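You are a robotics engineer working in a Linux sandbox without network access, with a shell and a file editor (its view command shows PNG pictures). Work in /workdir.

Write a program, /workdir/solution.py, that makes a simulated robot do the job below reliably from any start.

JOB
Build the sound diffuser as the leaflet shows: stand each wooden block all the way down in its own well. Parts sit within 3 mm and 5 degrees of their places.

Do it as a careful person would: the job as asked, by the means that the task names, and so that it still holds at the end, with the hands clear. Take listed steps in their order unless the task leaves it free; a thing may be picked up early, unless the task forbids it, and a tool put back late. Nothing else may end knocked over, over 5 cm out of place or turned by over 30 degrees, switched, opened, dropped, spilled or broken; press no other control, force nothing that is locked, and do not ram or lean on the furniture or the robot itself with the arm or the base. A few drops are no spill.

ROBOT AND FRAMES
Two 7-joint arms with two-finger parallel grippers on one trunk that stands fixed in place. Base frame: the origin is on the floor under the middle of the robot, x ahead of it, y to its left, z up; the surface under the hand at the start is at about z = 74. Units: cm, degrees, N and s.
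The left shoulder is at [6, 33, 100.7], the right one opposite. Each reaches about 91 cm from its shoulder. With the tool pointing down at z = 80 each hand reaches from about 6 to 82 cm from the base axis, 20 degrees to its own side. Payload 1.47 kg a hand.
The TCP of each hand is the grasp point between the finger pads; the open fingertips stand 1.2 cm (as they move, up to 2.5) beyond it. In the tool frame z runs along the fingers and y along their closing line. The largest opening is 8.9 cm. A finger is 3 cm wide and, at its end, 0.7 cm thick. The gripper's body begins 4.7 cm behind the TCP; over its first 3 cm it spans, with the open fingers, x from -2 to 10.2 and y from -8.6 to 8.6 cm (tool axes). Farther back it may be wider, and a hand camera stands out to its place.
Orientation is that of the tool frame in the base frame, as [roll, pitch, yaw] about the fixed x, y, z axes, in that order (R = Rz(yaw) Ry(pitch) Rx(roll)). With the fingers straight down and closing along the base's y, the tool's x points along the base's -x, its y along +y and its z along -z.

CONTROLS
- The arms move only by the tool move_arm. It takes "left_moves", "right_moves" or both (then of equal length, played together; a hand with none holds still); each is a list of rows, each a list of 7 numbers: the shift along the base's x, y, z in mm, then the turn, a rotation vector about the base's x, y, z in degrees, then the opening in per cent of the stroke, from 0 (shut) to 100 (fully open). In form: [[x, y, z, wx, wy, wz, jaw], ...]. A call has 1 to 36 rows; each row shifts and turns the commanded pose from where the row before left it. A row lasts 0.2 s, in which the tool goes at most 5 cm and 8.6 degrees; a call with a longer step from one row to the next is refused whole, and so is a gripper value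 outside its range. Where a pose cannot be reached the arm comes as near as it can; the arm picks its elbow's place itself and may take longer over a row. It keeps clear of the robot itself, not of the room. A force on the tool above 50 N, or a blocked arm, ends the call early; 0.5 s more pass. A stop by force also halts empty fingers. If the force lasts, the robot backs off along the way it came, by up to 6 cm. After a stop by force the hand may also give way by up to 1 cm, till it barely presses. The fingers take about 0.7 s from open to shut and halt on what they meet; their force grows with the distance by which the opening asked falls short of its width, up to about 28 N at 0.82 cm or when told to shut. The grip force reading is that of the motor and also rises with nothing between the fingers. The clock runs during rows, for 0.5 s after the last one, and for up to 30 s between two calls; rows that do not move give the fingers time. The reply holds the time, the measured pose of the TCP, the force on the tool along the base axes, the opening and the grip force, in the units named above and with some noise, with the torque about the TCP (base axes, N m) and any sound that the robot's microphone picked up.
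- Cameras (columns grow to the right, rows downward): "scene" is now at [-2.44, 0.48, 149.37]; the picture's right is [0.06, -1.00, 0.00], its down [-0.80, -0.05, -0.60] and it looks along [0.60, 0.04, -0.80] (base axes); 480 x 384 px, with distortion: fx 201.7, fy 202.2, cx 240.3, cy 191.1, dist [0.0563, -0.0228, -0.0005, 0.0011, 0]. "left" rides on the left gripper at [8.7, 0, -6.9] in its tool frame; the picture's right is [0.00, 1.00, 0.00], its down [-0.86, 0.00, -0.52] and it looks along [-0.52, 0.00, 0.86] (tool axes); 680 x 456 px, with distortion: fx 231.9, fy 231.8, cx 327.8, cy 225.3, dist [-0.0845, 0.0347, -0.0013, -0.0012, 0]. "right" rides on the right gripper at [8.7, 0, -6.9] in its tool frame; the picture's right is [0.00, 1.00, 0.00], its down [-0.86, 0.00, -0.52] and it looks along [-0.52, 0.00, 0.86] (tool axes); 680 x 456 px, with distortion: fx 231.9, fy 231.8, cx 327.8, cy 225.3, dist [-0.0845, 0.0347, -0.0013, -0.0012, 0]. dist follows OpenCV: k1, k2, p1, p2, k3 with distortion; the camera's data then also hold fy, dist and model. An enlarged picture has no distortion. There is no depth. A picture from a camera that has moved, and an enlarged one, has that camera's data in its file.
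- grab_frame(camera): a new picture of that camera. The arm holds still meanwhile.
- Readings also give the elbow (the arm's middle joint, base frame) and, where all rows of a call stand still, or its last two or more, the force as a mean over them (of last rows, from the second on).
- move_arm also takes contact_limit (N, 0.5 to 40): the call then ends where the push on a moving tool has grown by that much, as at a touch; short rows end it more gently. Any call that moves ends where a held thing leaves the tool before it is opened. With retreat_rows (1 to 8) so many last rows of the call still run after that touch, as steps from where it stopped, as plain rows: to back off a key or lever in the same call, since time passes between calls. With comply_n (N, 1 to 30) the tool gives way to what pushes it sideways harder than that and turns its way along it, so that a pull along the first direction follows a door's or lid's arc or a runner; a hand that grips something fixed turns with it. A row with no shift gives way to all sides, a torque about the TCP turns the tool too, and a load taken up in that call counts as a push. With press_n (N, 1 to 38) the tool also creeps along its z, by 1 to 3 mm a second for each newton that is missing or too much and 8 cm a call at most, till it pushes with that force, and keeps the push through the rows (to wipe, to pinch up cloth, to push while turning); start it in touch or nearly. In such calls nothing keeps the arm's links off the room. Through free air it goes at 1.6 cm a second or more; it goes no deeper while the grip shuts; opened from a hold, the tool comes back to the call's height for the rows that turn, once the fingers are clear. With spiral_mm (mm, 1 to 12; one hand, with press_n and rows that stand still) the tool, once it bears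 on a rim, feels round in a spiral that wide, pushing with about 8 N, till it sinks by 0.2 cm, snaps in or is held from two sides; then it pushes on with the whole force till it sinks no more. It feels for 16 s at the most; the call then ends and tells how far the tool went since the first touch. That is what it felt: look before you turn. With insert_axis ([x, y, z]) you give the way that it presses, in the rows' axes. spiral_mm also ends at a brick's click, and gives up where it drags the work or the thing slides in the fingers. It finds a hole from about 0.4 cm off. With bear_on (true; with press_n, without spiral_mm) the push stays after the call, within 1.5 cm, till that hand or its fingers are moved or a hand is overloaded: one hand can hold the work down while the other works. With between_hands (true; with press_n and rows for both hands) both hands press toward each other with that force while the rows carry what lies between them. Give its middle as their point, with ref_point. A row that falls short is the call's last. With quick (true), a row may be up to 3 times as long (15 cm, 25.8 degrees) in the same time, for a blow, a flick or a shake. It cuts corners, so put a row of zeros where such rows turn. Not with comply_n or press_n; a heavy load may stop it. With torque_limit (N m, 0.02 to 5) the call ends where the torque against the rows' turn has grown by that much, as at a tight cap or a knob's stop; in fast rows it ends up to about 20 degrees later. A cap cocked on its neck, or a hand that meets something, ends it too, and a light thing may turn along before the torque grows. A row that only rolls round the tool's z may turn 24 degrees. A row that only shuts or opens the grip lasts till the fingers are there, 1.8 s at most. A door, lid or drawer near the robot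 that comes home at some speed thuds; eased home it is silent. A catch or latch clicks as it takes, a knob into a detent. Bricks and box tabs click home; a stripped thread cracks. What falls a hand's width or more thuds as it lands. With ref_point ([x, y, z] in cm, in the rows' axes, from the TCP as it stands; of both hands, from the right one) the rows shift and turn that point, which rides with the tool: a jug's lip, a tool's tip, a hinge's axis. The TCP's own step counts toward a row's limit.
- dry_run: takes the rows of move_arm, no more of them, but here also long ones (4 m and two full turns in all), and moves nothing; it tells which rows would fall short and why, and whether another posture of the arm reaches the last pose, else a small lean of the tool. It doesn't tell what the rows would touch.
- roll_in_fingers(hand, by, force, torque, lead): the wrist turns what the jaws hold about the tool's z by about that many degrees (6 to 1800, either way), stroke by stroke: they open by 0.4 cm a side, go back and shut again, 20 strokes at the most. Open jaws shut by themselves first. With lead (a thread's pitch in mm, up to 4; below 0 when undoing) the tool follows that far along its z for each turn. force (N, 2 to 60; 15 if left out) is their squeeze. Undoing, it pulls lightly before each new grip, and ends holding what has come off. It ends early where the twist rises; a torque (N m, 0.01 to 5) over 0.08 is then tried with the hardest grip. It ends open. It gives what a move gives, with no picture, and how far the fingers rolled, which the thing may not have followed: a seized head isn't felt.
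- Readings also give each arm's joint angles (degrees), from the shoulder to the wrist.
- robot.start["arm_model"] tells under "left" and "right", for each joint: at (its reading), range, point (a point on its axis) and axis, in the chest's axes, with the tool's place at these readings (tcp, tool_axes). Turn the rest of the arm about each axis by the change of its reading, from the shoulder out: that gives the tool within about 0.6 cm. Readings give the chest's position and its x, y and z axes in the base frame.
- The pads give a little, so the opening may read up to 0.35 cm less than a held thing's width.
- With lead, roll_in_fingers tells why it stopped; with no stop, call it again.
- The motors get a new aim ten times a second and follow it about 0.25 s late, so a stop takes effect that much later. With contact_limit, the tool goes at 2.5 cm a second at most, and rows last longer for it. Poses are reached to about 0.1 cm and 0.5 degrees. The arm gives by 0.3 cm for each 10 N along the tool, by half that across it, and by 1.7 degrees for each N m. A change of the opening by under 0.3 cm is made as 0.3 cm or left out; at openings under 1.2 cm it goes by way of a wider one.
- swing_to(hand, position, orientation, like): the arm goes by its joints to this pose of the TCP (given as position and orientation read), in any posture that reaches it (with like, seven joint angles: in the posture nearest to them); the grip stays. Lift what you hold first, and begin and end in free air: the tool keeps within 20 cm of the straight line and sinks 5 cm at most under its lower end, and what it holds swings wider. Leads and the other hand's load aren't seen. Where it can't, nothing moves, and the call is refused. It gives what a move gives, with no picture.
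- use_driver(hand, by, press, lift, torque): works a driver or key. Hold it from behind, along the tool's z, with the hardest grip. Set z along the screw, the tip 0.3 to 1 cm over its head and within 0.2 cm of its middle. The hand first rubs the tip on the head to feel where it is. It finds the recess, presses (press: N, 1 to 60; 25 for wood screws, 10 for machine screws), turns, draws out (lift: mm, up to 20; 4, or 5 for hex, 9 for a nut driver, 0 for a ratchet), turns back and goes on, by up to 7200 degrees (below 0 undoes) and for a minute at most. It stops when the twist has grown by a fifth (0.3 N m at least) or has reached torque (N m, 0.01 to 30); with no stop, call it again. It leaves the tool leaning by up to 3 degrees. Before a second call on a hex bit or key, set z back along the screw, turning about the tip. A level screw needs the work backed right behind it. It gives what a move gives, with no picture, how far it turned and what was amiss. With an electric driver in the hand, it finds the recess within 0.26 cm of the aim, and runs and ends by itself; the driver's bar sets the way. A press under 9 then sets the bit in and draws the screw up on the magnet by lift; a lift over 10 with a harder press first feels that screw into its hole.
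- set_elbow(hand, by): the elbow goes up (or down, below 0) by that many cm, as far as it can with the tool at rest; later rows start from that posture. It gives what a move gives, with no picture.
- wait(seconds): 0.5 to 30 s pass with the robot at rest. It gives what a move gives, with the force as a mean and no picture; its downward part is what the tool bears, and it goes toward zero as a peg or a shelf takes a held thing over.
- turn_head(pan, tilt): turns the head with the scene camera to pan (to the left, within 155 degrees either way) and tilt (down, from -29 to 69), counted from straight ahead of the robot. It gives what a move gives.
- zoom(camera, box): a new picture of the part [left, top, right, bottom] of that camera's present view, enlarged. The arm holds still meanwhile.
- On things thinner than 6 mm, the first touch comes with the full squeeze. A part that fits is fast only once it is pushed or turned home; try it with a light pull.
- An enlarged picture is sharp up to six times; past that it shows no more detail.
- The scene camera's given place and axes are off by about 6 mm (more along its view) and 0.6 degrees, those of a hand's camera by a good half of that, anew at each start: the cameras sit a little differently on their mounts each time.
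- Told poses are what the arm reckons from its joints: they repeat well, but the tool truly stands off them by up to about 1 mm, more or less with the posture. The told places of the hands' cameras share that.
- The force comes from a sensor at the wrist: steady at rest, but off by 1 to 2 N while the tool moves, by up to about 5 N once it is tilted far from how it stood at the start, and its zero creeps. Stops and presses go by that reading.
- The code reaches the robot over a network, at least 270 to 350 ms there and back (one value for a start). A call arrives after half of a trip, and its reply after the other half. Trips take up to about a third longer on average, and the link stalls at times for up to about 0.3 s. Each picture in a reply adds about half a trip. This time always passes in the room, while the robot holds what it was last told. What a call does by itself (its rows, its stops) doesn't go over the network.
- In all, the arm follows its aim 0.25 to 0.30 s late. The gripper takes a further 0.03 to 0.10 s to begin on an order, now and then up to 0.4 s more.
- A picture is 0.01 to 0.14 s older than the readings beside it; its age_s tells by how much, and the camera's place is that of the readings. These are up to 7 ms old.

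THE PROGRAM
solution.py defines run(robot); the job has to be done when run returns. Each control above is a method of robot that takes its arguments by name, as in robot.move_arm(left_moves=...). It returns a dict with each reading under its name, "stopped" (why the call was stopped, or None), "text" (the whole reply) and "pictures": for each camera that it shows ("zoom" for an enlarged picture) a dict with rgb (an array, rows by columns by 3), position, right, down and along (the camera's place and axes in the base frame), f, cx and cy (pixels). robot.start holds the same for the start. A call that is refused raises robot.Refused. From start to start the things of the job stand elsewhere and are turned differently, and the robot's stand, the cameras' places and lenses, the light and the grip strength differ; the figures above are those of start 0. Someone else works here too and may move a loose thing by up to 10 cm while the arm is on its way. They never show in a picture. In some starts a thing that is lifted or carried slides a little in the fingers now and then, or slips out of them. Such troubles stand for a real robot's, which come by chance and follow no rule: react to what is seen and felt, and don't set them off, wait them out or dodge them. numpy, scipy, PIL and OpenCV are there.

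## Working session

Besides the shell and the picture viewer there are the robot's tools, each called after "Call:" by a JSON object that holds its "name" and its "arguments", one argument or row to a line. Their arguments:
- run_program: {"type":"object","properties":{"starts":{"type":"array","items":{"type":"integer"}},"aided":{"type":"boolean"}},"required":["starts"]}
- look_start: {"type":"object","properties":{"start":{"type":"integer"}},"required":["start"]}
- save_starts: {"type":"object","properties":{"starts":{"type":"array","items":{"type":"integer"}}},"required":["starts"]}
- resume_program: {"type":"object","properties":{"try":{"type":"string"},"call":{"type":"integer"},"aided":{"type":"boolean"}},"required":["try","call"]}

Start 0 reads:
t: 0.0
left_position: [40.66, 22.05, 107.74]
left_orientation: [180.0, 0.0, -180.0]
left_contact_force: [0.0, 0.0, 0.0]
left_wrist_torque: [0.0, 0.0, 0.0]
left_gripper_width: 8.9
left_grasp_force: 0.1
left_joint angles: [36.8, -23.3, -15.4, 120.7, -6.1, 81.9, -156.6]
left_elbow: [1.28, 38.3, 129.59]
right_position: [41.99, -19.58, 106.74]
right_orientation: [-179.9, 0.1, 179.9]
right_contact_force: [0.0, 0.0, 0.0]
right_wrist_torque: [0.0, 0.0, 0.0]
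right_gripper_width: 8.9
right_grasp_force: 0.0
right_joint angles: [81.2, -30.3, -46.9, 118.2, -21.9, 84.0, -139.0]
right_elbow: [8.0, -45.09, 127.79]
chest position: [-0.0, -0.01, 100.69]
chest axes: [[1.0, -0.0004, 0.0], [0.0004, 1.0, 0.0], [0.0, 0.0, 1.0]]
head pan, tilt: [3.6, 52.9]
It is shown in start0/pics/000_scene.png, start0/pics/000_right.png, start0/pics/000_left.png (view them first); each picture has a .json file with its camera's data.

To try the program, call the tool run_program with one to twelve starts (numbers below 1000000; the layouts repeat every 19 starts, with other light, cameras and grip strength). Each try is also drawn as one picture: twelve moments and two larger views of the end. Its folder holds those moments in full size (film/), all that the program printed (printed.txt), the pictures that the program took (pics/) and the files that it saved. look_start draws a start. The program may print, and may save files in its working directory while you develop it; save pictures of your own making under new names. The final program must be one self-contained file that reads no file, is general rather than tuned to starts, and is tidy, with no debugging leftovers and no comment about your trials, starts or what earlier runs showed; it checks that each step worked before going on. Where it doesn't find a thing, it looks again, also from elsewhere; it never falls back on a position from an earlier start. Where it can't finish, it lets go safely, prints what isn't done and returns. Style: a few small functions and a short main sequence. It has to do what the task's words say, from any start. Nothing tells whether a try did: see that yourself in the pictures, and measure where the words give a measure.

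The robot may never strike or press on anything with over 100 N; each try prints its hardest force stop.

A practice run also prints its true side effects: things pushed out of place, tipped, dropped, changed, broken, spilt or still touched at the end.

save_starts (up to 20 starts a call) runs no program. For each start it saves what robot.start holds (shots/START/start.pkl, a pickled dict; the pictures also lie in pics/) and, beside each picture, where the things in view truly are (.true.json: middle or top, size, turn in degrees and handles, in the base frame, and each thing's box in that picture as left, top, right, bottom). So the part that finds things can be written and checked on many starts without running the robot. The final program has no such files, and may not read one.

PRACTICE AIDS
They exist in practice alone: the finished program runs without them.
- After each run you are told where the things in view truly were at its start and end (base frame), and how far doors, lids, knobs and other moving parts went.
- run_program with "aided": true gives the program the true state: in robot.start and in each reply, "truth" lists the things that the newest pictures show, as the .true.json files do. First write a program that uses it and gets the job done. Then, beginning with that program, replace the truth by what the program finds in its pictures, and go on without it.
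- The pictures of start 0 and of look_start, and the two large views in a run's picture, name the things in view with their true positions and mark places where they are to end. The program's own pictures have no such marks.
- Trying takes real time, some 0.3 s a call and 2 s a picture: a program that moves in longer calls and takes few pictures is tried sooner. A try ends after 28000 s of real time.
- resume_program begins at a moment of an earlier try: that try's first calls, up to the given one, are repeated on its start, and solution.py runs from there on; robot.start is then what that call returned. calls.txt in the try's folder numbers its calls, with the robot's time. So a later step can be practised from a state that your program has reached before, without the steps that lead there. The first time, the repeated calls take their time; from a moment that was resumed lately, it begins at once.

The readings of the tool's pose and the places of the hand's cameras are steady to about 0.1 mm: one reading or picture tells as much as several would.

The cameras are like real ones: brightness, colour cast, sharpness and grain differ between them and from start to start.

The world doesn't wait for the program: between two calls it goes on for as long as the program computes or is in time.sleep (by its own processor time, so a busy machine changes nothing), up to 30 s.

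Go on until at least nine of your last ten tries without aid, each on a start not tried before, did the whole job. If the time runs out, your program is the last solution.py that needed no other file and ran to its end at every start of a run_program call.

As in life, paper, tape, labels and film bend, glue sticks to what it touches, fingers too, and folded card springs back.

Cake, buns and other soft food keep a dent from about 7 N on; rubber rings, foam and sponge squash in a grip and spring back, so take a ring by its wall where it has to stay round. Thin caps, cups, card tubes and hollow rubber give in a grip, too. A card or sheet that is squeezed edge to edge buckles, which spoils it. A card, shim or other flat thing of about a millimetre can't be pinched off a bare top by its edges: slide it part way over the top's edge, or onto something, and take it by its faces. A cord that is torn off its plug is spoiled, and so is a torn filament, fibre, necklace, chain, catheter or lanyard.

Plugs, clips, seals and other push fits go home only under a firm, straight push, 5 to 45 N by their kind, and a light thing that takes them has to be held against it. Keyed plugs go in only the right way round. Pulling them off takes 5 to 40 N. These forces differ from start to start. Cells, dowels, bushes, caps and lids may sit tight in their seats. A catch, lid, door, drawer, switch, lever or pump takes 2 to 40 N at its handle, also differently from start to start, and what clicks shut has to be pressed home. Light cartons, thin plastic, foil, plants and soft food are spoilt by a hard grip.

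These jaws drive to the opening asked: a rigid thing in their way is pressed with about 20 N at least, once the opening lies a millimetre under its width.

```bash
cd /workdir; ls -laR . | head -50; cat start0/pics/*.json; nproc; free -g
```

```text
.:
total 16
drwxr-xr-x  4 agent agent 4096 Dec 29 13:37 .
drwxr-xr-x 22 root  root  4096 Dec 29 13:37 ..
drwxr-xr-x  2 agent agent 4096 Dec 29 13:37 pics
drwxr-xr-x  3 agent agent 4096 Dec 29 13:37 start0

./pics:
total 8
drwxr-xr-x 2 agent agent 4096 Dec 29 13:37 .
drwxr-xr-x 4 agent agent 4096 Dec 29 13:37 ..

./start0:
total 12
drwxr-xr-x 3 agent agent 4096 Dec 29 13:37 .
drwxr-xr-x 4 agent agent 4096 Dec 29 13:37 ..
drwxr-xr-x 2 agent agent 4096 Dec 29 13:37 pics

./start0/pics:
total 1196
drwxr-xr-x 2 agent agent   4096 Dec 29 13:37 .
drwxr-xr-x 3 agent agent   4096 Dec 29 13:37 ..
-rw-r--r-- 1 agent agent    273 Jan  1  1970 000_left.json
-rw-r--r-- 1 agent agent 456481 Jan  1  1970 000_left.png
-rw-r--r-- 1 agent agent    275 Jan  1  1970 000_right.json
-rw-r--r-- 1 agent agent 458176 Jan  1  1970 000_right.png
-rw-r--r-- 1 agent agent    274 Jan  1  1970 000_scene.json
-rw-r--r-- 1 agent agent 285652 Jan  1  1970 000_scene.png
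{"position": [31.99, 22.17, 114.59], "right": [0.0005, 1.0, -0.001], "down": [0.8561, 0.0002, 0.5169], "along": [0.5169, -0.0012, -0.8561], "f": 231.9, "cx": 327.8, "cy": 225.3, "fy": 231.8, "dist": [-0.0845, 0.0347, -0.0013, -0.0012, 0], "model": "radial", "age_s": 0.052}{"position": [33.27, -19.43, 113.68], "right": [0.0015, 1.0, -0.0028], "down": [0.8549, 0.0002, 0.5187], "along": [0.5187, -0.0031, -0.8549], "f": 231.9, "cx": 327.8, "cy": 225.3, "fy": 231.8, "dist": [-0.0845, 0.0347, -0.0013, -0.0012, 0], "model": "radial", "age_s": 0.033}{"position": [-2.44, 0.48, 149.37], "right": [0.0616, -0.9981, 0.0], "down": [-0.7956, -0.0491, -0.6038], "along": [0.6026, 0.0372, -0.7971], "f": 201.7, "cx": 240.3, "cy": 191.1, "fy": 202.2, "dist": [0.0563, -0.0228, -0.0005, 0.0011, 0], "model": "radial", "age_s": 0.054}2
               total        used        free      shared  buff/cache   available
Mem:               3           0           3           0           0           3
Swap:              0           0           0
```

View /workdir/start0/pics/000_scene.png

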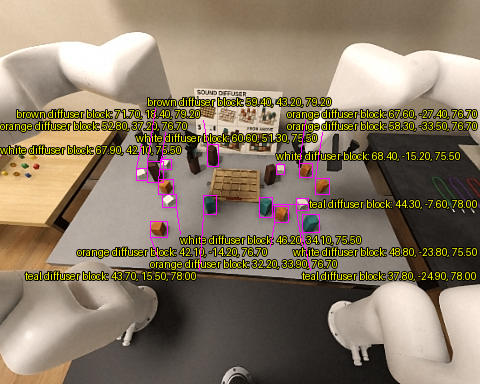

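View /workdir/start0/pics/000_right.png

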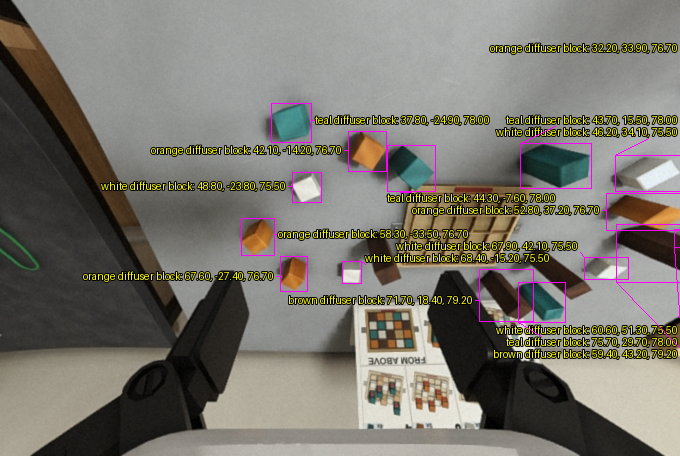

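View /workdir/start0/pics/000_left.png

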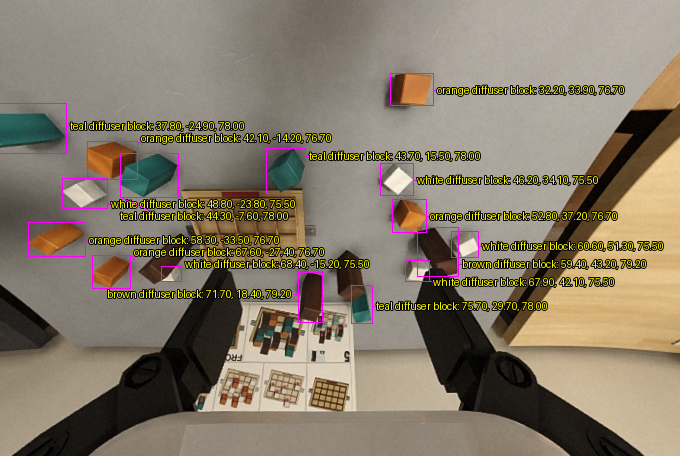

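Call:
{"name": "save_starts", "arguments": {
  "starts": [0,1,2,3,4,5,6,7,8,9,10,11,12,13,14,15,16,17,18]
}}

```text
shots/0: start.pkl, pics/000_scene.true.json, pics/000_right.true.json, pics/000_left.true.json
shots/1: start.pkl, pics/000_scene.true.json, pics/000_right.true.json, pics/000_left.true.json
shots/2: start.pkl, pics/000_scene.true.json, pics/000_right.true.json, pics/000_left.true.json
shots/3: start.pkl, pics/000_scene.true.json, pics/000_right.true.json, pics/000_left.true.json
shots/4: start.pkl, pics/000_scene.true.json, pics/000_right.true.json, pics/000_left.true.json
shots/5: start.pkl, pics/000_scene.true.json, pics/000_right.true.json, pics/000_left.true.json
shots/6: start.pkl, pics/000_scene.true.json, pics/000_right.true.json, pics/000_left.true.json
shots/7: start.pkl, pics/000_scene.true.json, pics/000_right.true.json, pics/000_left.true.json
shots/8: start.pkl, pics/000_scene.true.json, pics/000_right.true.json, pics/000_left.true.json
shots/9: start.pkl, pics/000_scene.true.json, pics/000_right.true.json, pics/000_left.true.json
shots/10: start.pkl, pics/000_scene.true.json, pics/000_right.true.json, pics/000_left.true.json
shots/11: start.pkl, pics/000_scene.true.json, pics/000_right.true.json, pics/000_left.true.json
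shots/12: start.pkl, pics/000_scene.true.json, pics/000_right.true.json, pics/000_left.true.json
shots/13: start.pkl, pics/000_scene.true.json, pics/000_right.true.json, pics/000_left.true.json
shots/14: start.pkl, pics/000_scene.true.json, pics/000_right.true.json, pics/000_left.true.json
shots/15: start.pkl, pics/000_scene.true.json, pics/000_right.true.json, pics/000_left.true.json
shots/16: start.pkl, pics/000_scene.true.json, pics/000_right.true.json, pics/000_left.true.json
shots/17: start.pkl, pics/000_scene.true.json, pics/000_right.true.json, pics/000_left.true.json
shots/18: start.pkl, pics/000_scene.true.json, pics/000_right.true.json, pics/000_left.true.json
```

Call:
{"name": "look_start", "arguments": {
  "start": 1
}}

```text
t: 0.0
left_position: [45.13, 26.62, 104.73]
left_orientation: [180.0, 0.0, 180.0]
left_contact_force: [0.0, 0.0, 0.0]
left_wrist_torque: [0.0, 0.0, 0.0]
left_gripper_width: 8.88
left_grasp_force: 0.0
left_joint angles: [70.4, -27.5, -49.5, 119.4, -20.9, 79.9, -151.9]
left_elbow: [6.31, 44.2, 128.31]
right_position: [42.53, -18.33, 107.9]
right_orientation: [180.0, 0.1, 179.9]
right_contact_force: [0.0, 0.0, 0.0]
right_wrist_torque: [0.0, 0.0, 0.0]
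right_gripper_width: 8.88
right_grasp_force: 0.0
right_joint angles: [82.7, -27.4, -47.5, 114.7, -20.0, 84.8, -139.5]
right_elbow: [8.51, -43.7, 128.3]
chest position: [-0.0, 0.01, 100.7]
chest axes: [[1.0, -0.0004, 0.0], [0.0004, 1.0, 0.0], [0.0, 0.0, 1.0]]
head pan, tilt: [9.9, 54.6]
pictures: runs/002_start1/pics/000_scene.png, runs/002_start1/pics/000_right.png, runs/002_start1/pics/000_left.png
```

```bash
cd /workdir; ls -R shots/0; cat shots/0/pics/000_scene.true.json; python3 -c "
import pickle
s=pickle.load(open('shots/0/start.pkl','rb'))
for k,v in s.items():
    if k=='pictures':
        for c,p in v.items(): print(c,{a:(b if a!='rgb' else b.shape) for a,b in p.items()})
    else: print(k,':',v)
"; python3 -V; python3 -c "import cv2,numpy,scipy;print(cv2.__version__,numpy.__version__,scipy.__version__)"; pip list 2>/dev/null
```

```text
shots/0:
pics
start.pkl

shots/0/pics:
000_left.json
000_left.png
000_left.true.json
000_right.json
000_right.png
000_right.true.json
000_scene.json
000_scene.png
000_scene.true.json
{"time_s": 0.0, "things": [{"name": "white diffuser block", "centre": [68.4, -15.2, 75.5], "size": [3.6, 3.6, 3.0], "yaw": -91.0, "tilt": 0, "foot_top_z": [74.0, 77.0], "box": [276, 164, 284, 174]}, {"name": "white diffuser block", "centre": [67.9, 42.1, 75.5], "size": [3.6, 3.6, 3.0], "yaw": -99.0, "tilt": 0, "foot_top_z": [74.0, 77.0], "box": [160, 159, 171, 169]}, {"name": "white diffuser block", "centre": [46.2, 34.1, 75.5], "size": [3.6, 3.6, 3.0], "yaw": 143.0, "tilt": 0, "foot_top_z": [74.0, 77.0], "box": [162, 194, 176, 207]}, {"name": "white diffuser block", "centre": [60.6, 51.3, 75.5], "size": [3.6, 3.6, 3.0], "yaw": -55.0, "tilt": 0, "foot_top_z": [74.0, 77.0], "box": [136, 168, 147, 180]}, {"name": "white diffuser block", "centre": [48.8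, -23.8, 75.5], "size": [3.6, 3.6, 3.0], "yaw": 114.0, "tilt": 0, "foot_top_z": [74.0, 77.0], "box": [296, 198, 308, 210]}, {"name": "orange diffuser block", "centre": [42.1, -14.2, 76.7], "size": [3.6, 3.6, 5.5], "yaw": -119.0, "tilt": 0, "foot_top_z": [74.0, 79.5], "box": [274, 206, 288, 222]}, {"name": "orange diffuser block", "centre": [58.3, -33.5, 76.7], "size": [3.6, 3.6, 5.5], "yaw": 31.0, "tilt": 0, "foot_top_z": [74.0, 79.5], "box": [315, 178, 329, 194]}, {"name": "orange diffuser block", "centre": [67.6, -27.4, 76.7], "size": [3.6, 3.6, 5.5], "yaw": -126.0, "tilt": 0, "foot_top_z": [74.0, 79.5], "box": [299, 163, 312, 177]}, {"name": "orange diffuser block", "centre": [32.2, 33.9, 76.7], "size": [3.6, 3.6, 5.5], "yaw": 177.0, "tilt": 0, "foot_top_z": [74.0, 79.5], "box": [150, 221, 167, 237]}, {"name": "orange diffuser block", "centre": [52.8, 37.2, 76.7], "size": [3.6, 3.6, 5.5], "yaw": -18.0, "tilt": 0, "foot_top_z": [74.0, 79.5], "box": [158, 179, 173, 194]}, {"name": "teal diffuser block", "centre": [75.7, 29.7, 78.0], "size": [3.6, 3.6, 8.0], "yaw": -164.0, "tilt": 0, "foot_top_z": [74.0, 82.0]}, {"name": "teal diffuser block", "centre": [37.8, -24.9, 78.0], "size": [3.6, 3.6, 8.0], "yaw": 14.0, "tilt": 0, "foot_top_z": [74.0, 82.0], "box": [302, 214, 319, 232]}, {"name": "teal diffuser block", "centre": [44.3, -7.6, 78.0], "size": [3.6, 3.6, 8.0], "yaw": 142.0, "tilt": 0, "foot_top_z": [74.0, 82.0], "box": [259, 197, 272, 217]}, {"name": "teal diffuser block", "centre": [43.7, 15.5, 78.0], "size": [3.6, 3.6, 8.0], "yaw": 29.0, "tilt": 0, "foot_top_z": [74.0, 82.0], "box": [203, 195, 216, 214]}, {"name": "brown diffuser block", "centre": [71.7, 18.4, 79.2], "size": [3.6, 3.6, 10.5], "yaw": 68.0, "tilt": 0, "foot_top_z": [74.0, 84.5], "box": [207, 144, 218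, 166]}, {"name": "brown diffuser block", "centre": [59.4, 43.2, 79.2], "size": [3.6, 3.6, 10.5], "yaw": -72.0, "tilt": 0, "foot_top_z": [74.0, 84.5], "box": [147, 161, 163, 182]}]}stopped : None
text : t: 0.0
left_position: [40.66, 22.05, 107.74]
left_orientation: [180.0, 0.0, -180.0]
left_contact_force: [0.0, 0.0, 0.0]
left_wrist_torque: [0.0, 0.0, 0.0]
left_gripper_width: 8.9
left_grasp_force: 0.1
left_joint angles: [36.8, -23.3, -15.4, 120.7, -6.1, 81.9, -156.6]
left_elbow: [1.28, 38.3, 129.59]
right_position: [41.99, -19.58, 106.74]
right_orientation: [-179.9, 0.1, 179.9]
right_contact_force: [0.0, 0.0, 0.0]
right_wrist_torque: [0.0, 0.0, 0.0]
right_gripper_width: 8.9
right_grasp_force: 0.0
right_joint angles: [81.2, -30.3, -46.9, 118.2, -21.9, 84.0, -139.0]
right_elbow: [8.0, -45.09, 127.79]
chest position: [-0.0, -0.01, 100.69]
chest axes: [[1.0, -0.0004, 0.0], [0.0004, 1.0, 0.0], [0.0, 0.0, 1.0]]
head pan, tilt: [3.6, 52.9]
t : 0.0
left_position : [40.66, 22.05, 107.74]
left_orientation : [180.0, 0.0, -180.0]
left_contact_force : [0.0, 0.0, 0.0]
left_wrist_torque : [0.0, 0.0, 0.0]
left_gripper_width : 8.9
left_grasp_force : 0.1
left_joint angles : [36.8, -23.3, -15.4, 120.7, -6.1, 81.9, -156.6]
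left_elbow : [1.28, 38.3, 129.59]
right_position : [41.99, -19.58, 106.74]
right_orientation : [-179.9, 0.1, 179.9]
right_contact_force : [0.0, 0.0, 0.0]
right_wrist_torque : [0.0, 0.0, 0.0]
right_gripper_width : 8.9
right_grasp_force : 0.0
right_joint angles : [81.2, -30.3, -46.9, 118.2, -21.9, 84.0, -139.0]
right_elbow : [8.0, -45.09, 127.79]
chest position : [-0.0, -0.01, 100.69]
chest axes : [[1.0, -0.0004, 0.0], [0.0004, 1.0, 0.0], [0.0, 0.0, 1.0]]
head pan, tilt : [3.6, 52.9]
scene {'position': array([ -2.44,   0.48, 149.37]), 'right': array([ 0.0616, -0.9981,  0.    ]), 'down': array([-0.7956, -0.0491, -0.6038]), 'along': array([ 0.6026,  0.0372, -0.7971]), 'f': 201.7, 'cx': 240.3, 'cy': 191.1, 'fy': 202.2, 'dist': array([ 0.0563, -0.0228, -0.0005,  0.0011,  0.    ]), 'model': 'radial', 'age_s': 0.054, 'rgb': (384, 480, 3)}
right {'position': array([ 33.27, -19.43, 113.68]), 'right': array([ 0.0015,  1.    , -0.0028]), 'down': array([8.549e-01, 2.000e-04, 5.187e-01]), 'along': array([ 0.5187, -0.0031, -0.8549]), 'f': 231.9, 'cx': 327.8, 'cy': 225.3, 'fy': 231.8, 'dist': array([-0.0845,  0.0347, -0.0013, -0.0012,  0.    ]), 'model': 'radial', 'age_s': 0.033, 'rgb': (456, 680, 3)}
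left {'position': array([ 31.99,  22.17, 114.59]), 'right': array([ 5.e-04,  1.e+00, -1.e-03]), 'down': array([8.561e-01, 2.000e-04, 5.169e-01]), 'along': array([ 0.5169, -0.0012, -0.8561]), 'f': 231.9, 'cx': 327.8, 'cy': 225.3, 'fy': 231.8, 'dist': array([-0.0845,  0.0347, -0.0013, -0.0012,  0.    ]), 'model': 'radial', 'age_s': 0.052, 'rgb': (456, 680, 3)}
arm_model : {'left': {'at': [36.76, -23.31, -15.39, 120.69, -6.08, 81.92, -156.58], 'range': [[-175.0, 175.0], [-116.0, 118.0], [-175.0, 175.0], [-3.0, 181.0], [-175.0, 175.0], [-95.0, 178.0], [-175.0, 175.0]], 'point': [[6.0, 33.0, 0.0], [6.0, 33.0, 0.0], [-3.29, 39.94, 26.91], [1.27, 38.27, 28.91], [33.7, 25.11, 31.72], [33.7, 25.11, 31.72], [40.68, 22.09, 22.02]], 'axis': [[0.0, 0.0, -1.0], [0.5985, 0.8011, 0.0], [0.317, -0.2368, -0.9184], [0.3818, 0.9183, -0.105], [-0.9084, 0.3937, 0.1407], [0.3977, 0.9175, -0.0001], [0.0001, 0.0, 1.0]], 'slides': [False, False, False, False, False, False, False], 'tcp': [40.68, 22.09, 7.04], 'tool_axes': [[-1.0, 0.0002, 0.0001], [0.0002, 1.0, 0.0], [-0.0001, 0.0, -1.0]]}, 'right': {'at': [81.24, -30.3, -46.89, 118.19, -21.91, 84.02, -138.99], 'range': [[-175.0, 175.0], [-116.0, 118.0], [-175.0, 175.0], [-3.0, 181.0], [-175.0, 175.0], [-95.0, 178.0], [-175.0, 175.0]], 'point': [[6.0, -33.0, 0.0], [6.0, -33.0, 0.0], [3.75, -47.61, 25.3], [8.01, -45.13, 27.11], [36.19, -24.5, 30.71], [36.19, -24.5, 30.71], [41.95, -19.54, 21.01]], 'axis': [[0.0, 0.0, 1.0], [-0.9883, 0.1522, 0.0], [-0.0768, -0.4987, 0.8634], [-0.5794, 0.727, 0.3684], [0.7514, 0.6516, -0.104], [-0.6554, 0.7553, -0.0029], [0.0021, -0.002, -1.0]], 'slides': [False, False, False, False, False, False, False], 'tcp': [41.98, -19.57, 6.03], 'tool_axes': [[-1.0, 0.0012, -0.0021], [0.0012, 1.0, -0.002], [0.0021, -0.002, -1.0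]]}}
Python 3.13.15
4.12.0 2.3.5 1.16.1
```

View /workdir/runs/002_start1/pics/000_scene.png

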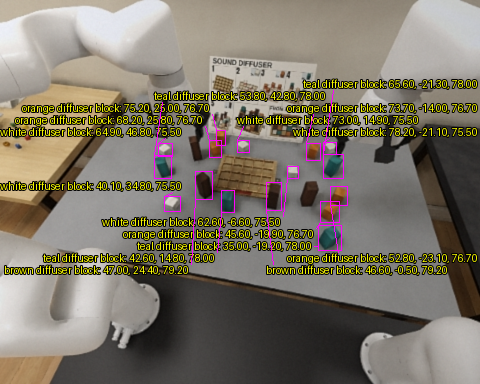

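```bash
cd /workdir; cat > solution.py <<'EOF'
import pickle
def run(robot):
    r=robot.zoom(camera='scene', box=[180,80,300,170]); print(r['text']); print({k:v for k,v in r['pictures']['zoom'].items() if k!='rgb'}, r['pictures']['zoom']['rgb'].shape)
    r=robot.zoom(camera='scene', box=[200,155,280,215]); print({k:v for k,v in r['pictures']['zoom'].items() if k!='rgb'}, r['pictures']['zoom']['rgb'].shape)
    r=robot.zoom(camera='scene', box=[120,90,360,270]); print({k:v for k,v in r['pictures']['zoom'].items() if k!='rgb'}, r['pictures']['zoom']['rgb'].shape)
    r=robot.zoom(camera='left', box=[180,280,380,420]); print({k:v for k,v in r['pictures']['zoom'].items() if k!='rgb'}, r['pictures']['zoom']['rgb'].shape)
    r=robot.zoom(camera='left', box=[170,170,330,290]); print({k:v for k,v in r['pictures']['zoom'].items() if k!='rgb'}, r['pictures']['zoom']['rgb'].shape)
    r=robot.grab_frame(camera='left'); print(r['text']); print(r.keys())
    r=robot.move_arm(left_moves=[[0,-20,0,0,0,0,100]]*5); print(r['text']); print(r.keys(), r['pictures'].keys())
EOF
python3 - <<'EOF'
from PIL import Image
ims=[Image.open(f'/workdir/shots/{i}/pics/000_scene.png') for i in range(19)]
for k in range(2):
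    W=Image.new('RGB',(480*3,384*4))
    for j,im in enumerate(ims[k*12:k*12+12]): W.paste(im,((j%3)*480,(j//3)*384))
    W.save(f'/workdir/pics/scenes{k}.png')
EOF
```

```text
(no output)
```

Call:
{"name": "run_program", "arguments": {
  "starts": [0]
}}

```text
start 0: the program ran to its end; ended at 5 s after 7 calls; force stops 0; side effects: none; picture: runs/003_start0/film.png
truly, at the start (base frame, cm): white diffuser block middle [68.4, -15.2, 75.5], turned -91.0 degrees; white diffuser block middle [67.9, 42.1, 75.5], turned -99.0 degrees; white diffuser block middle [46.2, 34.1, 75.5], turned 143.0 degrees; white diffuser block middle [60.6, 51.3, 75.5], turned -55.0 degrees; white diffuser block middle [48.8, -23.8, 75.5], turned 114.0 degrees; orange diffuser block middle [42.1, -14.2, 76.7], turned -119.0 degrees; orange diffuser block middle [58.3, -33.5, 76.7], turned 31.0 degrees; orange diffuser block middle [67.6, -27.4, 76.7], turned -126.0 degrees; orange diffuser block middle [32.2, 33.9, 76.7], turned 177.0 degrees; orange diffuser block middle [52.8, 37.2, 76.7], turned -18.0 degrees; teal diffuser block middle [75.7, 29.7, 78.0], turned -164.0 degrees; teal diffuser block middle [37.8, -24.9, 78.0], turned 14.0 degrees; teal diffuser block middle [44.3, -7.6, 78.0], turned 142.0 degrees; teal diffuser block middle [43.7, 15.5, 78.0], turned 29.0 degrees; brown diffuser block middle [71.7, 18.4, 79.2], turned 68.0 degrees; brown diffuser block middle [59.4, 43.2, 79.2], turned -72.0 degrees
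truly, at the end (base frame, cm): white diffuser block middle [68.4, -15.2, 75.5], turned -91.0 degrees; white diffuser block middle [67.9, 42.1, 75.5], turned -99.0 degrees; white diffuser block middle [46.2, 34.1, 75.5], turned 143.0 degrees; white diffuser block middle [60.6, 51.3, 75.5], turned -55.0 degrees; white diffuser block middle [48.8, -23.8, 75.5], turned 114.0 degrees; orange diffuser block middle [42.1, -14.2, 76.7], turned -119.0 degrees; orange diffuser block middle [58.3, -33.5, 76.7], turned 31.0 degrees; orange diffuser block middle [67.6, -27.4, 76.7], turned -126.0 degrees; orange diffuser block middle [32.2, 33.9, 76.7], turned 177.0 degrees; orange diffuser block middle [52.8, 37.2, 76.7], turned -18.0 degrees; teal diffuser block middle [75.7, 29.7, 78.0], turned -164.0 degrees; teal diffuser block middle [37.8, -24.9, 78.0], turned 14.0 degrees; teal diffuser block middle [44.3, -7.6, 78.0], turned 142.0 degrees; teal diffuser block middle [43.7, 15.5, 78.0], turned 29.0 degrees; brown diffuser block middle [71.7, 18.4, 79.2], turned 68.0 degrees; brown diffuser block middle [59.4, 43.2, 79.2], turned -72.0 degrees
array([-0.7956, -0.0495, -0.6038]), 'along': array([ 0.6026,  0.0375, -0.7971]), 'f': 811.5, 'cx': 241.3, 'cy': 453.5, 'age_s': 0.028} (384, 480, 3)
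{'position': array([ -2.44,   0.48, 149.37]), 'right': array([ 0.062 , -0.9981,  0.    ]), 'down': array([-0.7956, -0.0495, -0.6038]), 'along': array([ 0.6026,  0.0375, -0.7971]), 'f': 1213.3, 'cx': 241.8, 'cy': 228.3, 'age_s': 0.049} (384, 480, 3)
{'position': array([ -2.44,   0.48, 149.37]), 'right': array([ 0.062 , -0.9981,  0.    ]), 'down': array([-0.7956, -0.0495, -0.6038]), 'along': array([ 0.6026,  0.0375, -0.7971]), 'f': 410.3, 'cx': 240.9, 'cy': 213.7, 'age_s': 0.037} (384, 480, 3)
{'position': array([ 31.98,  22.18, 114.59]), 'right': array([ 0.   ,  1.   , -0.001]), 'down': array([8.561e-01, 5.000e-04, 5.168e-01]), 'along': array([ 0.5168, -0.001 , -0.8561]), 'f': 700.8, 'cx': 491.5, 'cy': -166.8, 'age_s': 0.023} (455, 680, 3)
{'position': array([ 31.98,  22.18, 114.59]), 'right': array([ 0.   ,  1.   , -0.001]), 'down': array([8.561e-01, 5.000e-04, 5.168e-01]), 'along': array([ 0.5168, -0.0009, -0.8561]), 'f': 848.8, 'cx': 635.3, 'cy': 208.8, 'age_s': 0.035} (455, 680, 3)
taken
dict_keys(['stopped', 'text', 'taken', 'pictures'])
t: 5.0
left_position: [40.69, 12.09, 107.8]
left_orientation: [179.9, 0.0, -180.0]
left_contact_force: [-0.1, 0.2, 0.0]
left_wrist_torque: [-0.04, -0.02, -0.01]
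left_gripper_width: 8.9
left_grasp_force: 0.1
left_joint angles: [41.1, -14.4, -8.6, 113.6, -2.2, 80.7, -146.9]
left_elbow: [4.8, 35.09, 130.39]
right_position: [41.98, -19.58, 106.74]
right_orientation: [-179.9, 0.1, 179.9]
right_contact_force: [-0.1, 0.0, -0.1]
right_wrist_torque: [0.01, -0.01, 0.0]
right_gripper_width: 8.9
right_grasp_force: 0.0
right_joint angles: [81.2, -30.3, -46.9, 118.2, -21.9, 84.0, -139.0]
right_elbow: [8.0, -45.09, 127.79]
left joints allow a turn about the tool's z of: [30.0, -330.0]
chest position: [-0.0, -0.01, 100.69]
chest axes: [[1.0, 0.0, 0.0], [0.0, 1.0, 0.0], [0.0, 0.0, 1.0]]
head pan, tilt: [3.6, 52.9]
dict_keys(['stopped', 'text', 't', 'left_position', 'left_orientation', 'left_contact_force', 'left_wrist_torque', 'left_gripper_width', 'left_grasp_force', 'left_joint angles', 'left_elbow', 'right_position', 'right_orientation', 'right_contact_force', 'right_wrist_torque', 'right_gripper_width', 'right_grasp_force', 'right_joint angles', 'right_elbow', "left joints allow a turn about the tool's z of", 'chest position', 'chest axes', 'head pan, tilt', 'pictures']) dict_keys([])
```

View /workdir/pics/scenes0.png

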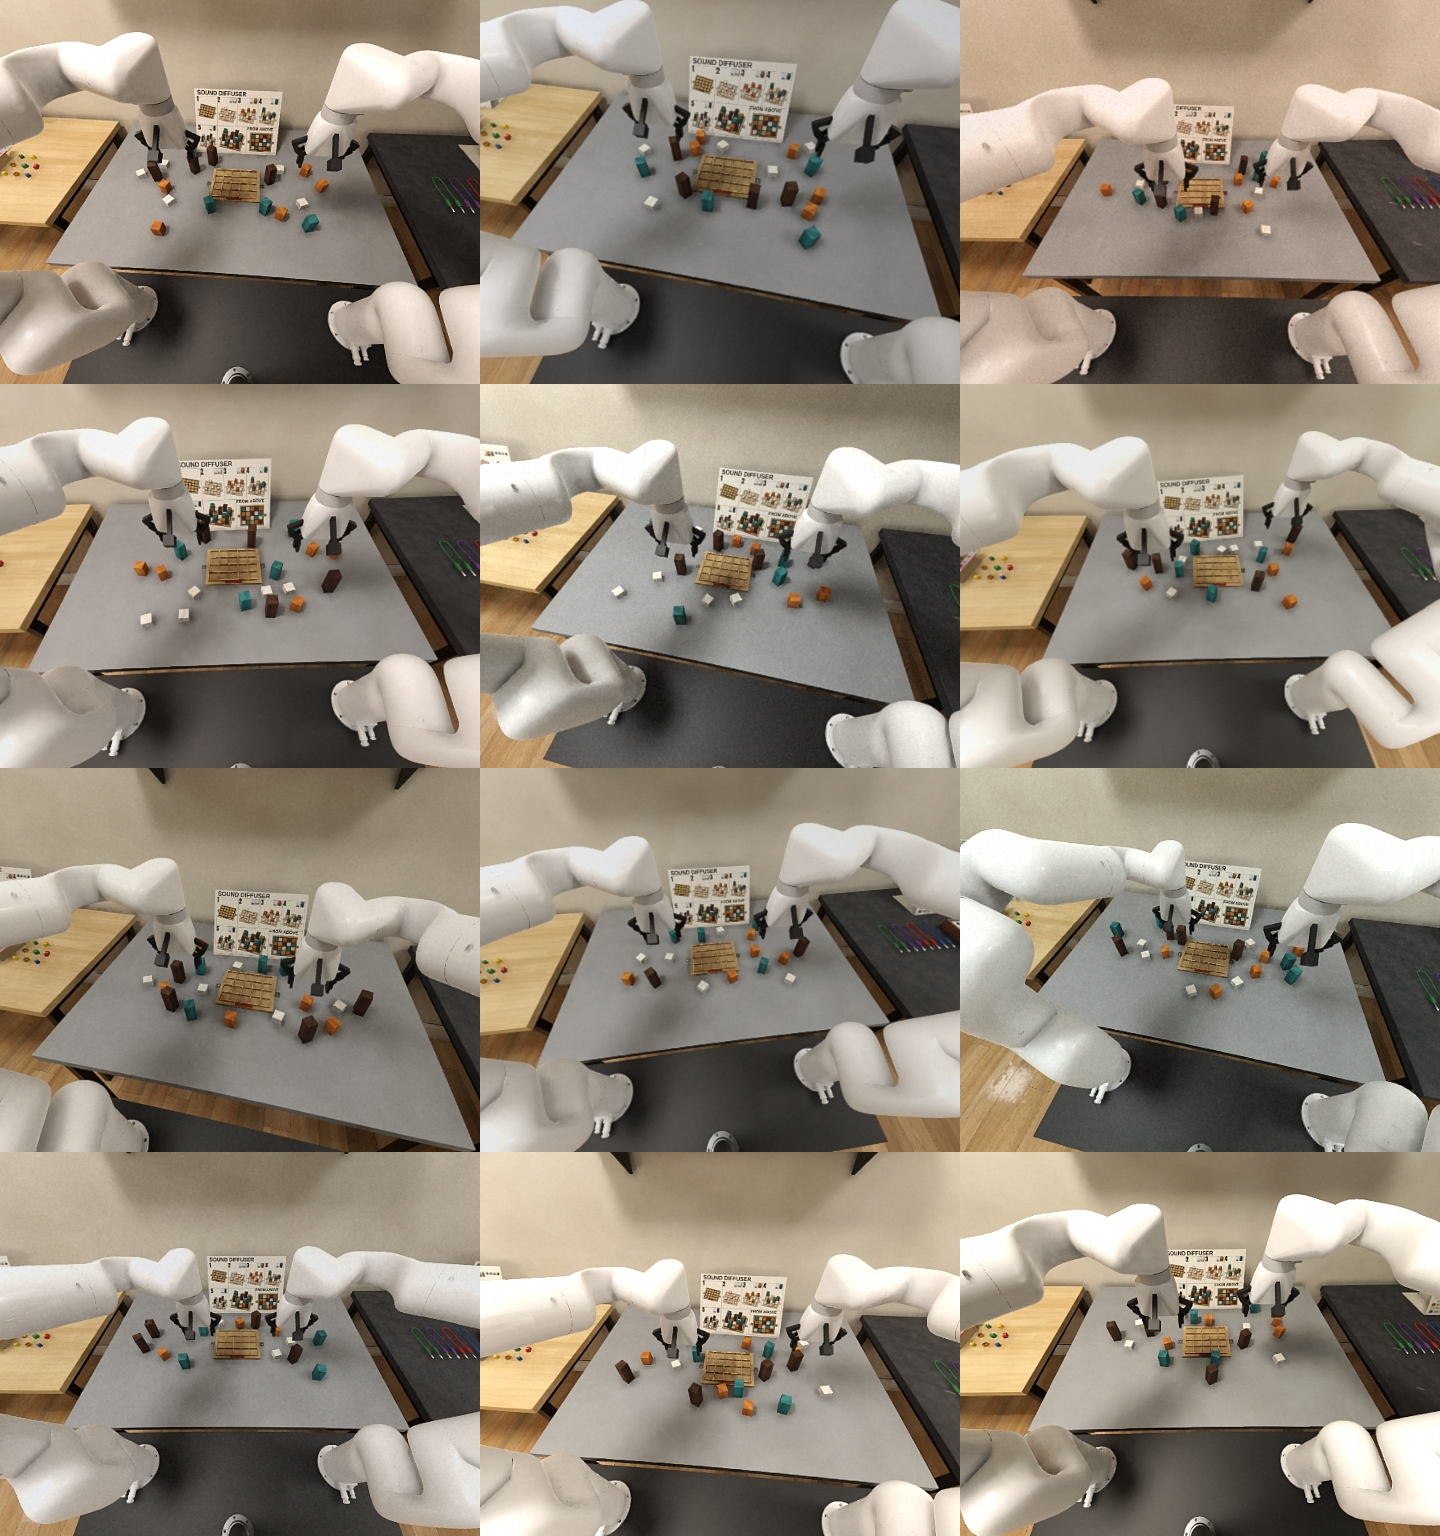

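View /workdir/pics/scenes1.png

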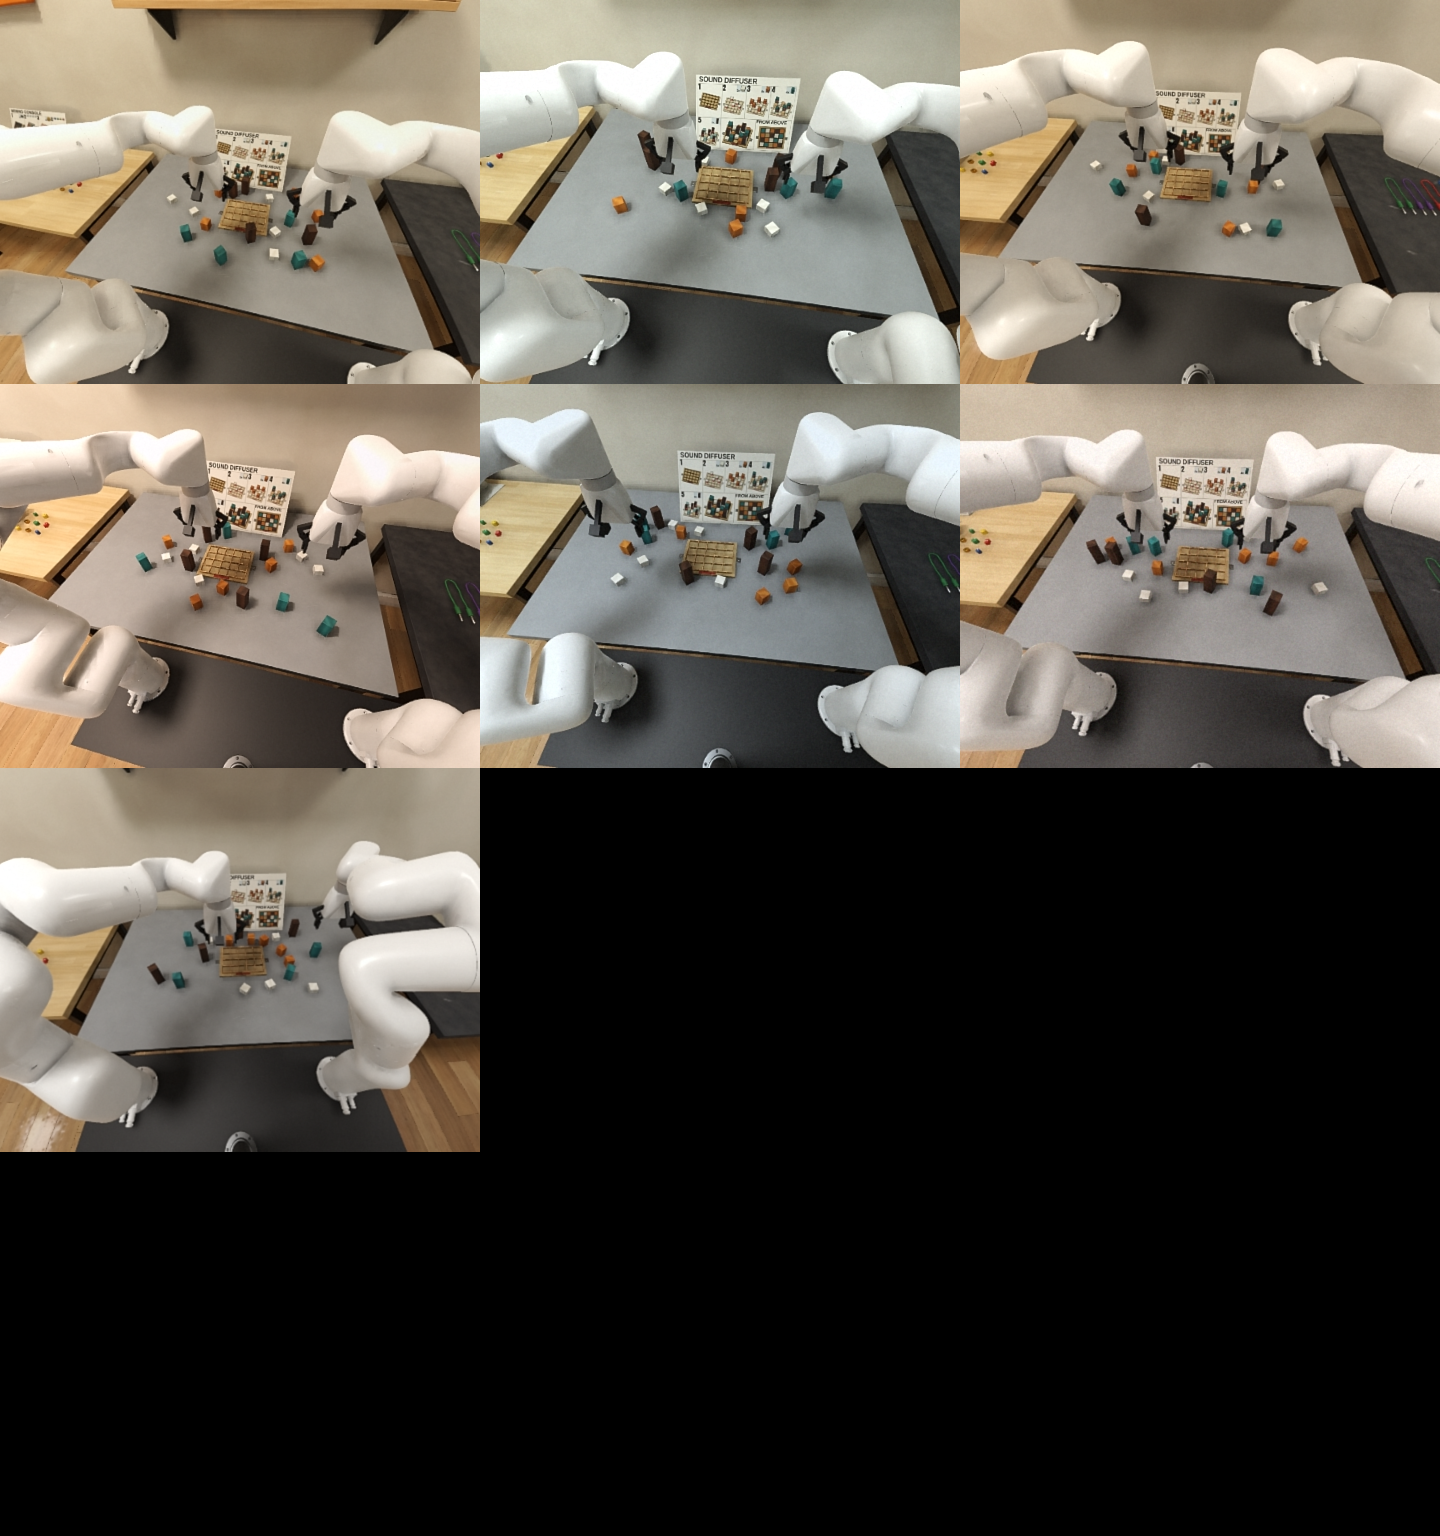

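```bash
cd /workdir; ls -R runs/003_start0; cat runs/003_start0/calls.txt; python3 - <<'EOF'
from PIL import Image
import glob
fs=sorted(glob.glob('/workdir/runs/003_start0/pics/*zoom*.png'))
print(fs)
W=Image.new('RGB',(1440,384+455))
for j,f in enumerate(fs[:3]): W.paste(Image.open(f),(j*480,0))
for j,f in enumerate(fs[3:]): W.paste(Image.open(f),(j*680,384))
W.save('/workdir/pics/z.png')
EOF
```

```text
runs/003_start0:
calls.txt
film
film.png
pics
printed.txt
solution.py

runs/003_start0/film:
00_0s.png
01_0s.png
02_0s.png
03_5s.png
04_5s.png
05_5s.png
06_5s.png
07_5s.png
08_5s.png
09_5s.png
10_5s.png
11_5s.png

runs/003_start0/pics:
000_left.json
000_left.png
000_right.json
000_right.png
000_scene.json
000_scene.png
001_zoom.json
001_zoom.png
002_zoom.json
002_zoom.png
003_zoom.json
003_zoom.png
004_zoom.json
004_zoom.png
005_zoom.json
005_zoom.png
006_left.json
006_left.png
1 0.2 s zoom
2 0.8 s zoom
3 1.3 s zoom
4 1.8 s zoom
5 2.4 s zoom
6 3.0 s grab_frame
7 5.0 s move_arm
['/workdir/runs/003_start0/pics/001_zoom.png', '/workdir/runs/003_start0/pics/002_zoom.png', '/workdir/runs/003_start0/pics/003_zoom.png', '/workdir/runs/003_start0/pics/004_zoom.png', '/workdir/runs/003_start0/pics/005_zoom.png']
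```

View /workdir/pics/z.png

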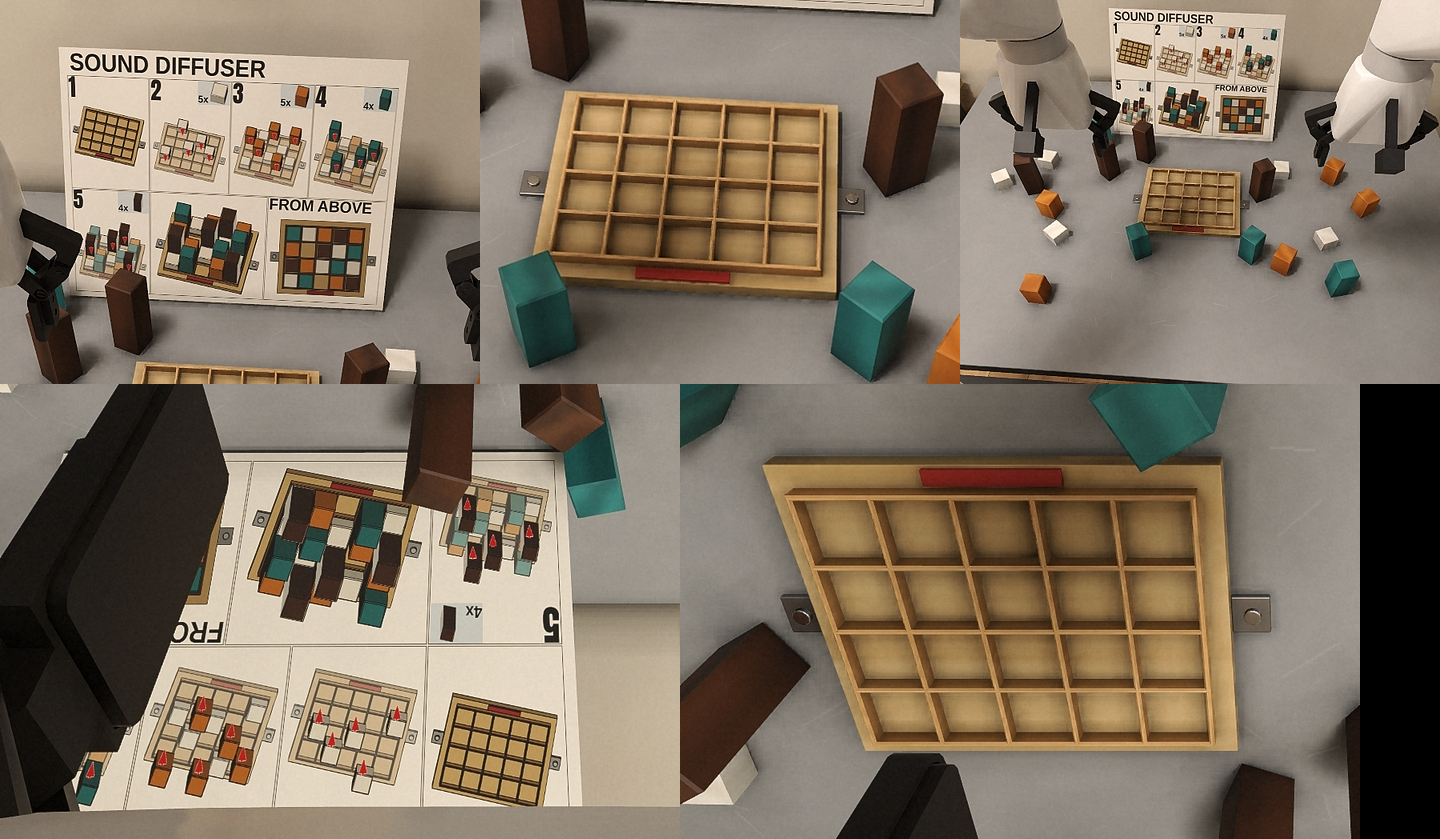

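```bash
cd /workdir; cat > solution.py <<'EOF'
import pickle, numpy as np
def proj(p, X):
    d=np.asarray(X,float)-p['position']; z=d@p['along']
    x,y=d@p['right']/z,d@p['down']/z
    k=p.get('dist',[0]*5); r2=x*x+y*y; s=1+k[0]*r2+k[1]*r2*r2
    return np.array([p['cx']+p['f']*x*s,p['cy']+p.get('fy',p['f'])*y*s])
def run(robot):
    s=robot.start
    L=np.array([35,50,112])-s['left_position']; R=np.array([35,-45,112])-s['right_position']
    n=12
    r=robot.move_arm(left_moves=[list(L*10/n)+[0,0,0,100]]*n,right_moves=[list(R*10/n)+[0,0,0,100]]*n)
    r=robot.turn_head(pan=3,tilt=48)
    r=robot.grab_frame(camera='scene')
    p=r['pictures']['scene']
    T=r.get('truth')
    c=proj(p,[92,6,86])
    r=robot.zoom(camera='scene', box=[int(c[0]-70),int(c[1]-56),int(c[0]+70),int(c[1]+56)])
    c=proj(p,[90,-6,80])
    r=robot.zoom(camera='scene', box=[int(c[0]-40),int(c[1]-32),int(c[0]+40),int(c[1]+32)])
    c=proj(p,[58,5,75])
    r=robot.zoom(camera='scene', box=[int(c[0]-50),int(c[1]-40),int(c[0]+50),int(c[1]+40)])
    r=robot.zoom(camera='scene', box=[int(c[0]-140),int(c[1]-112),int(c[0]+140),int(c[1]+112)])
    pickle.dump(T,open('truth.pkl','wb'))
EOF
```

```text
(no output)
```

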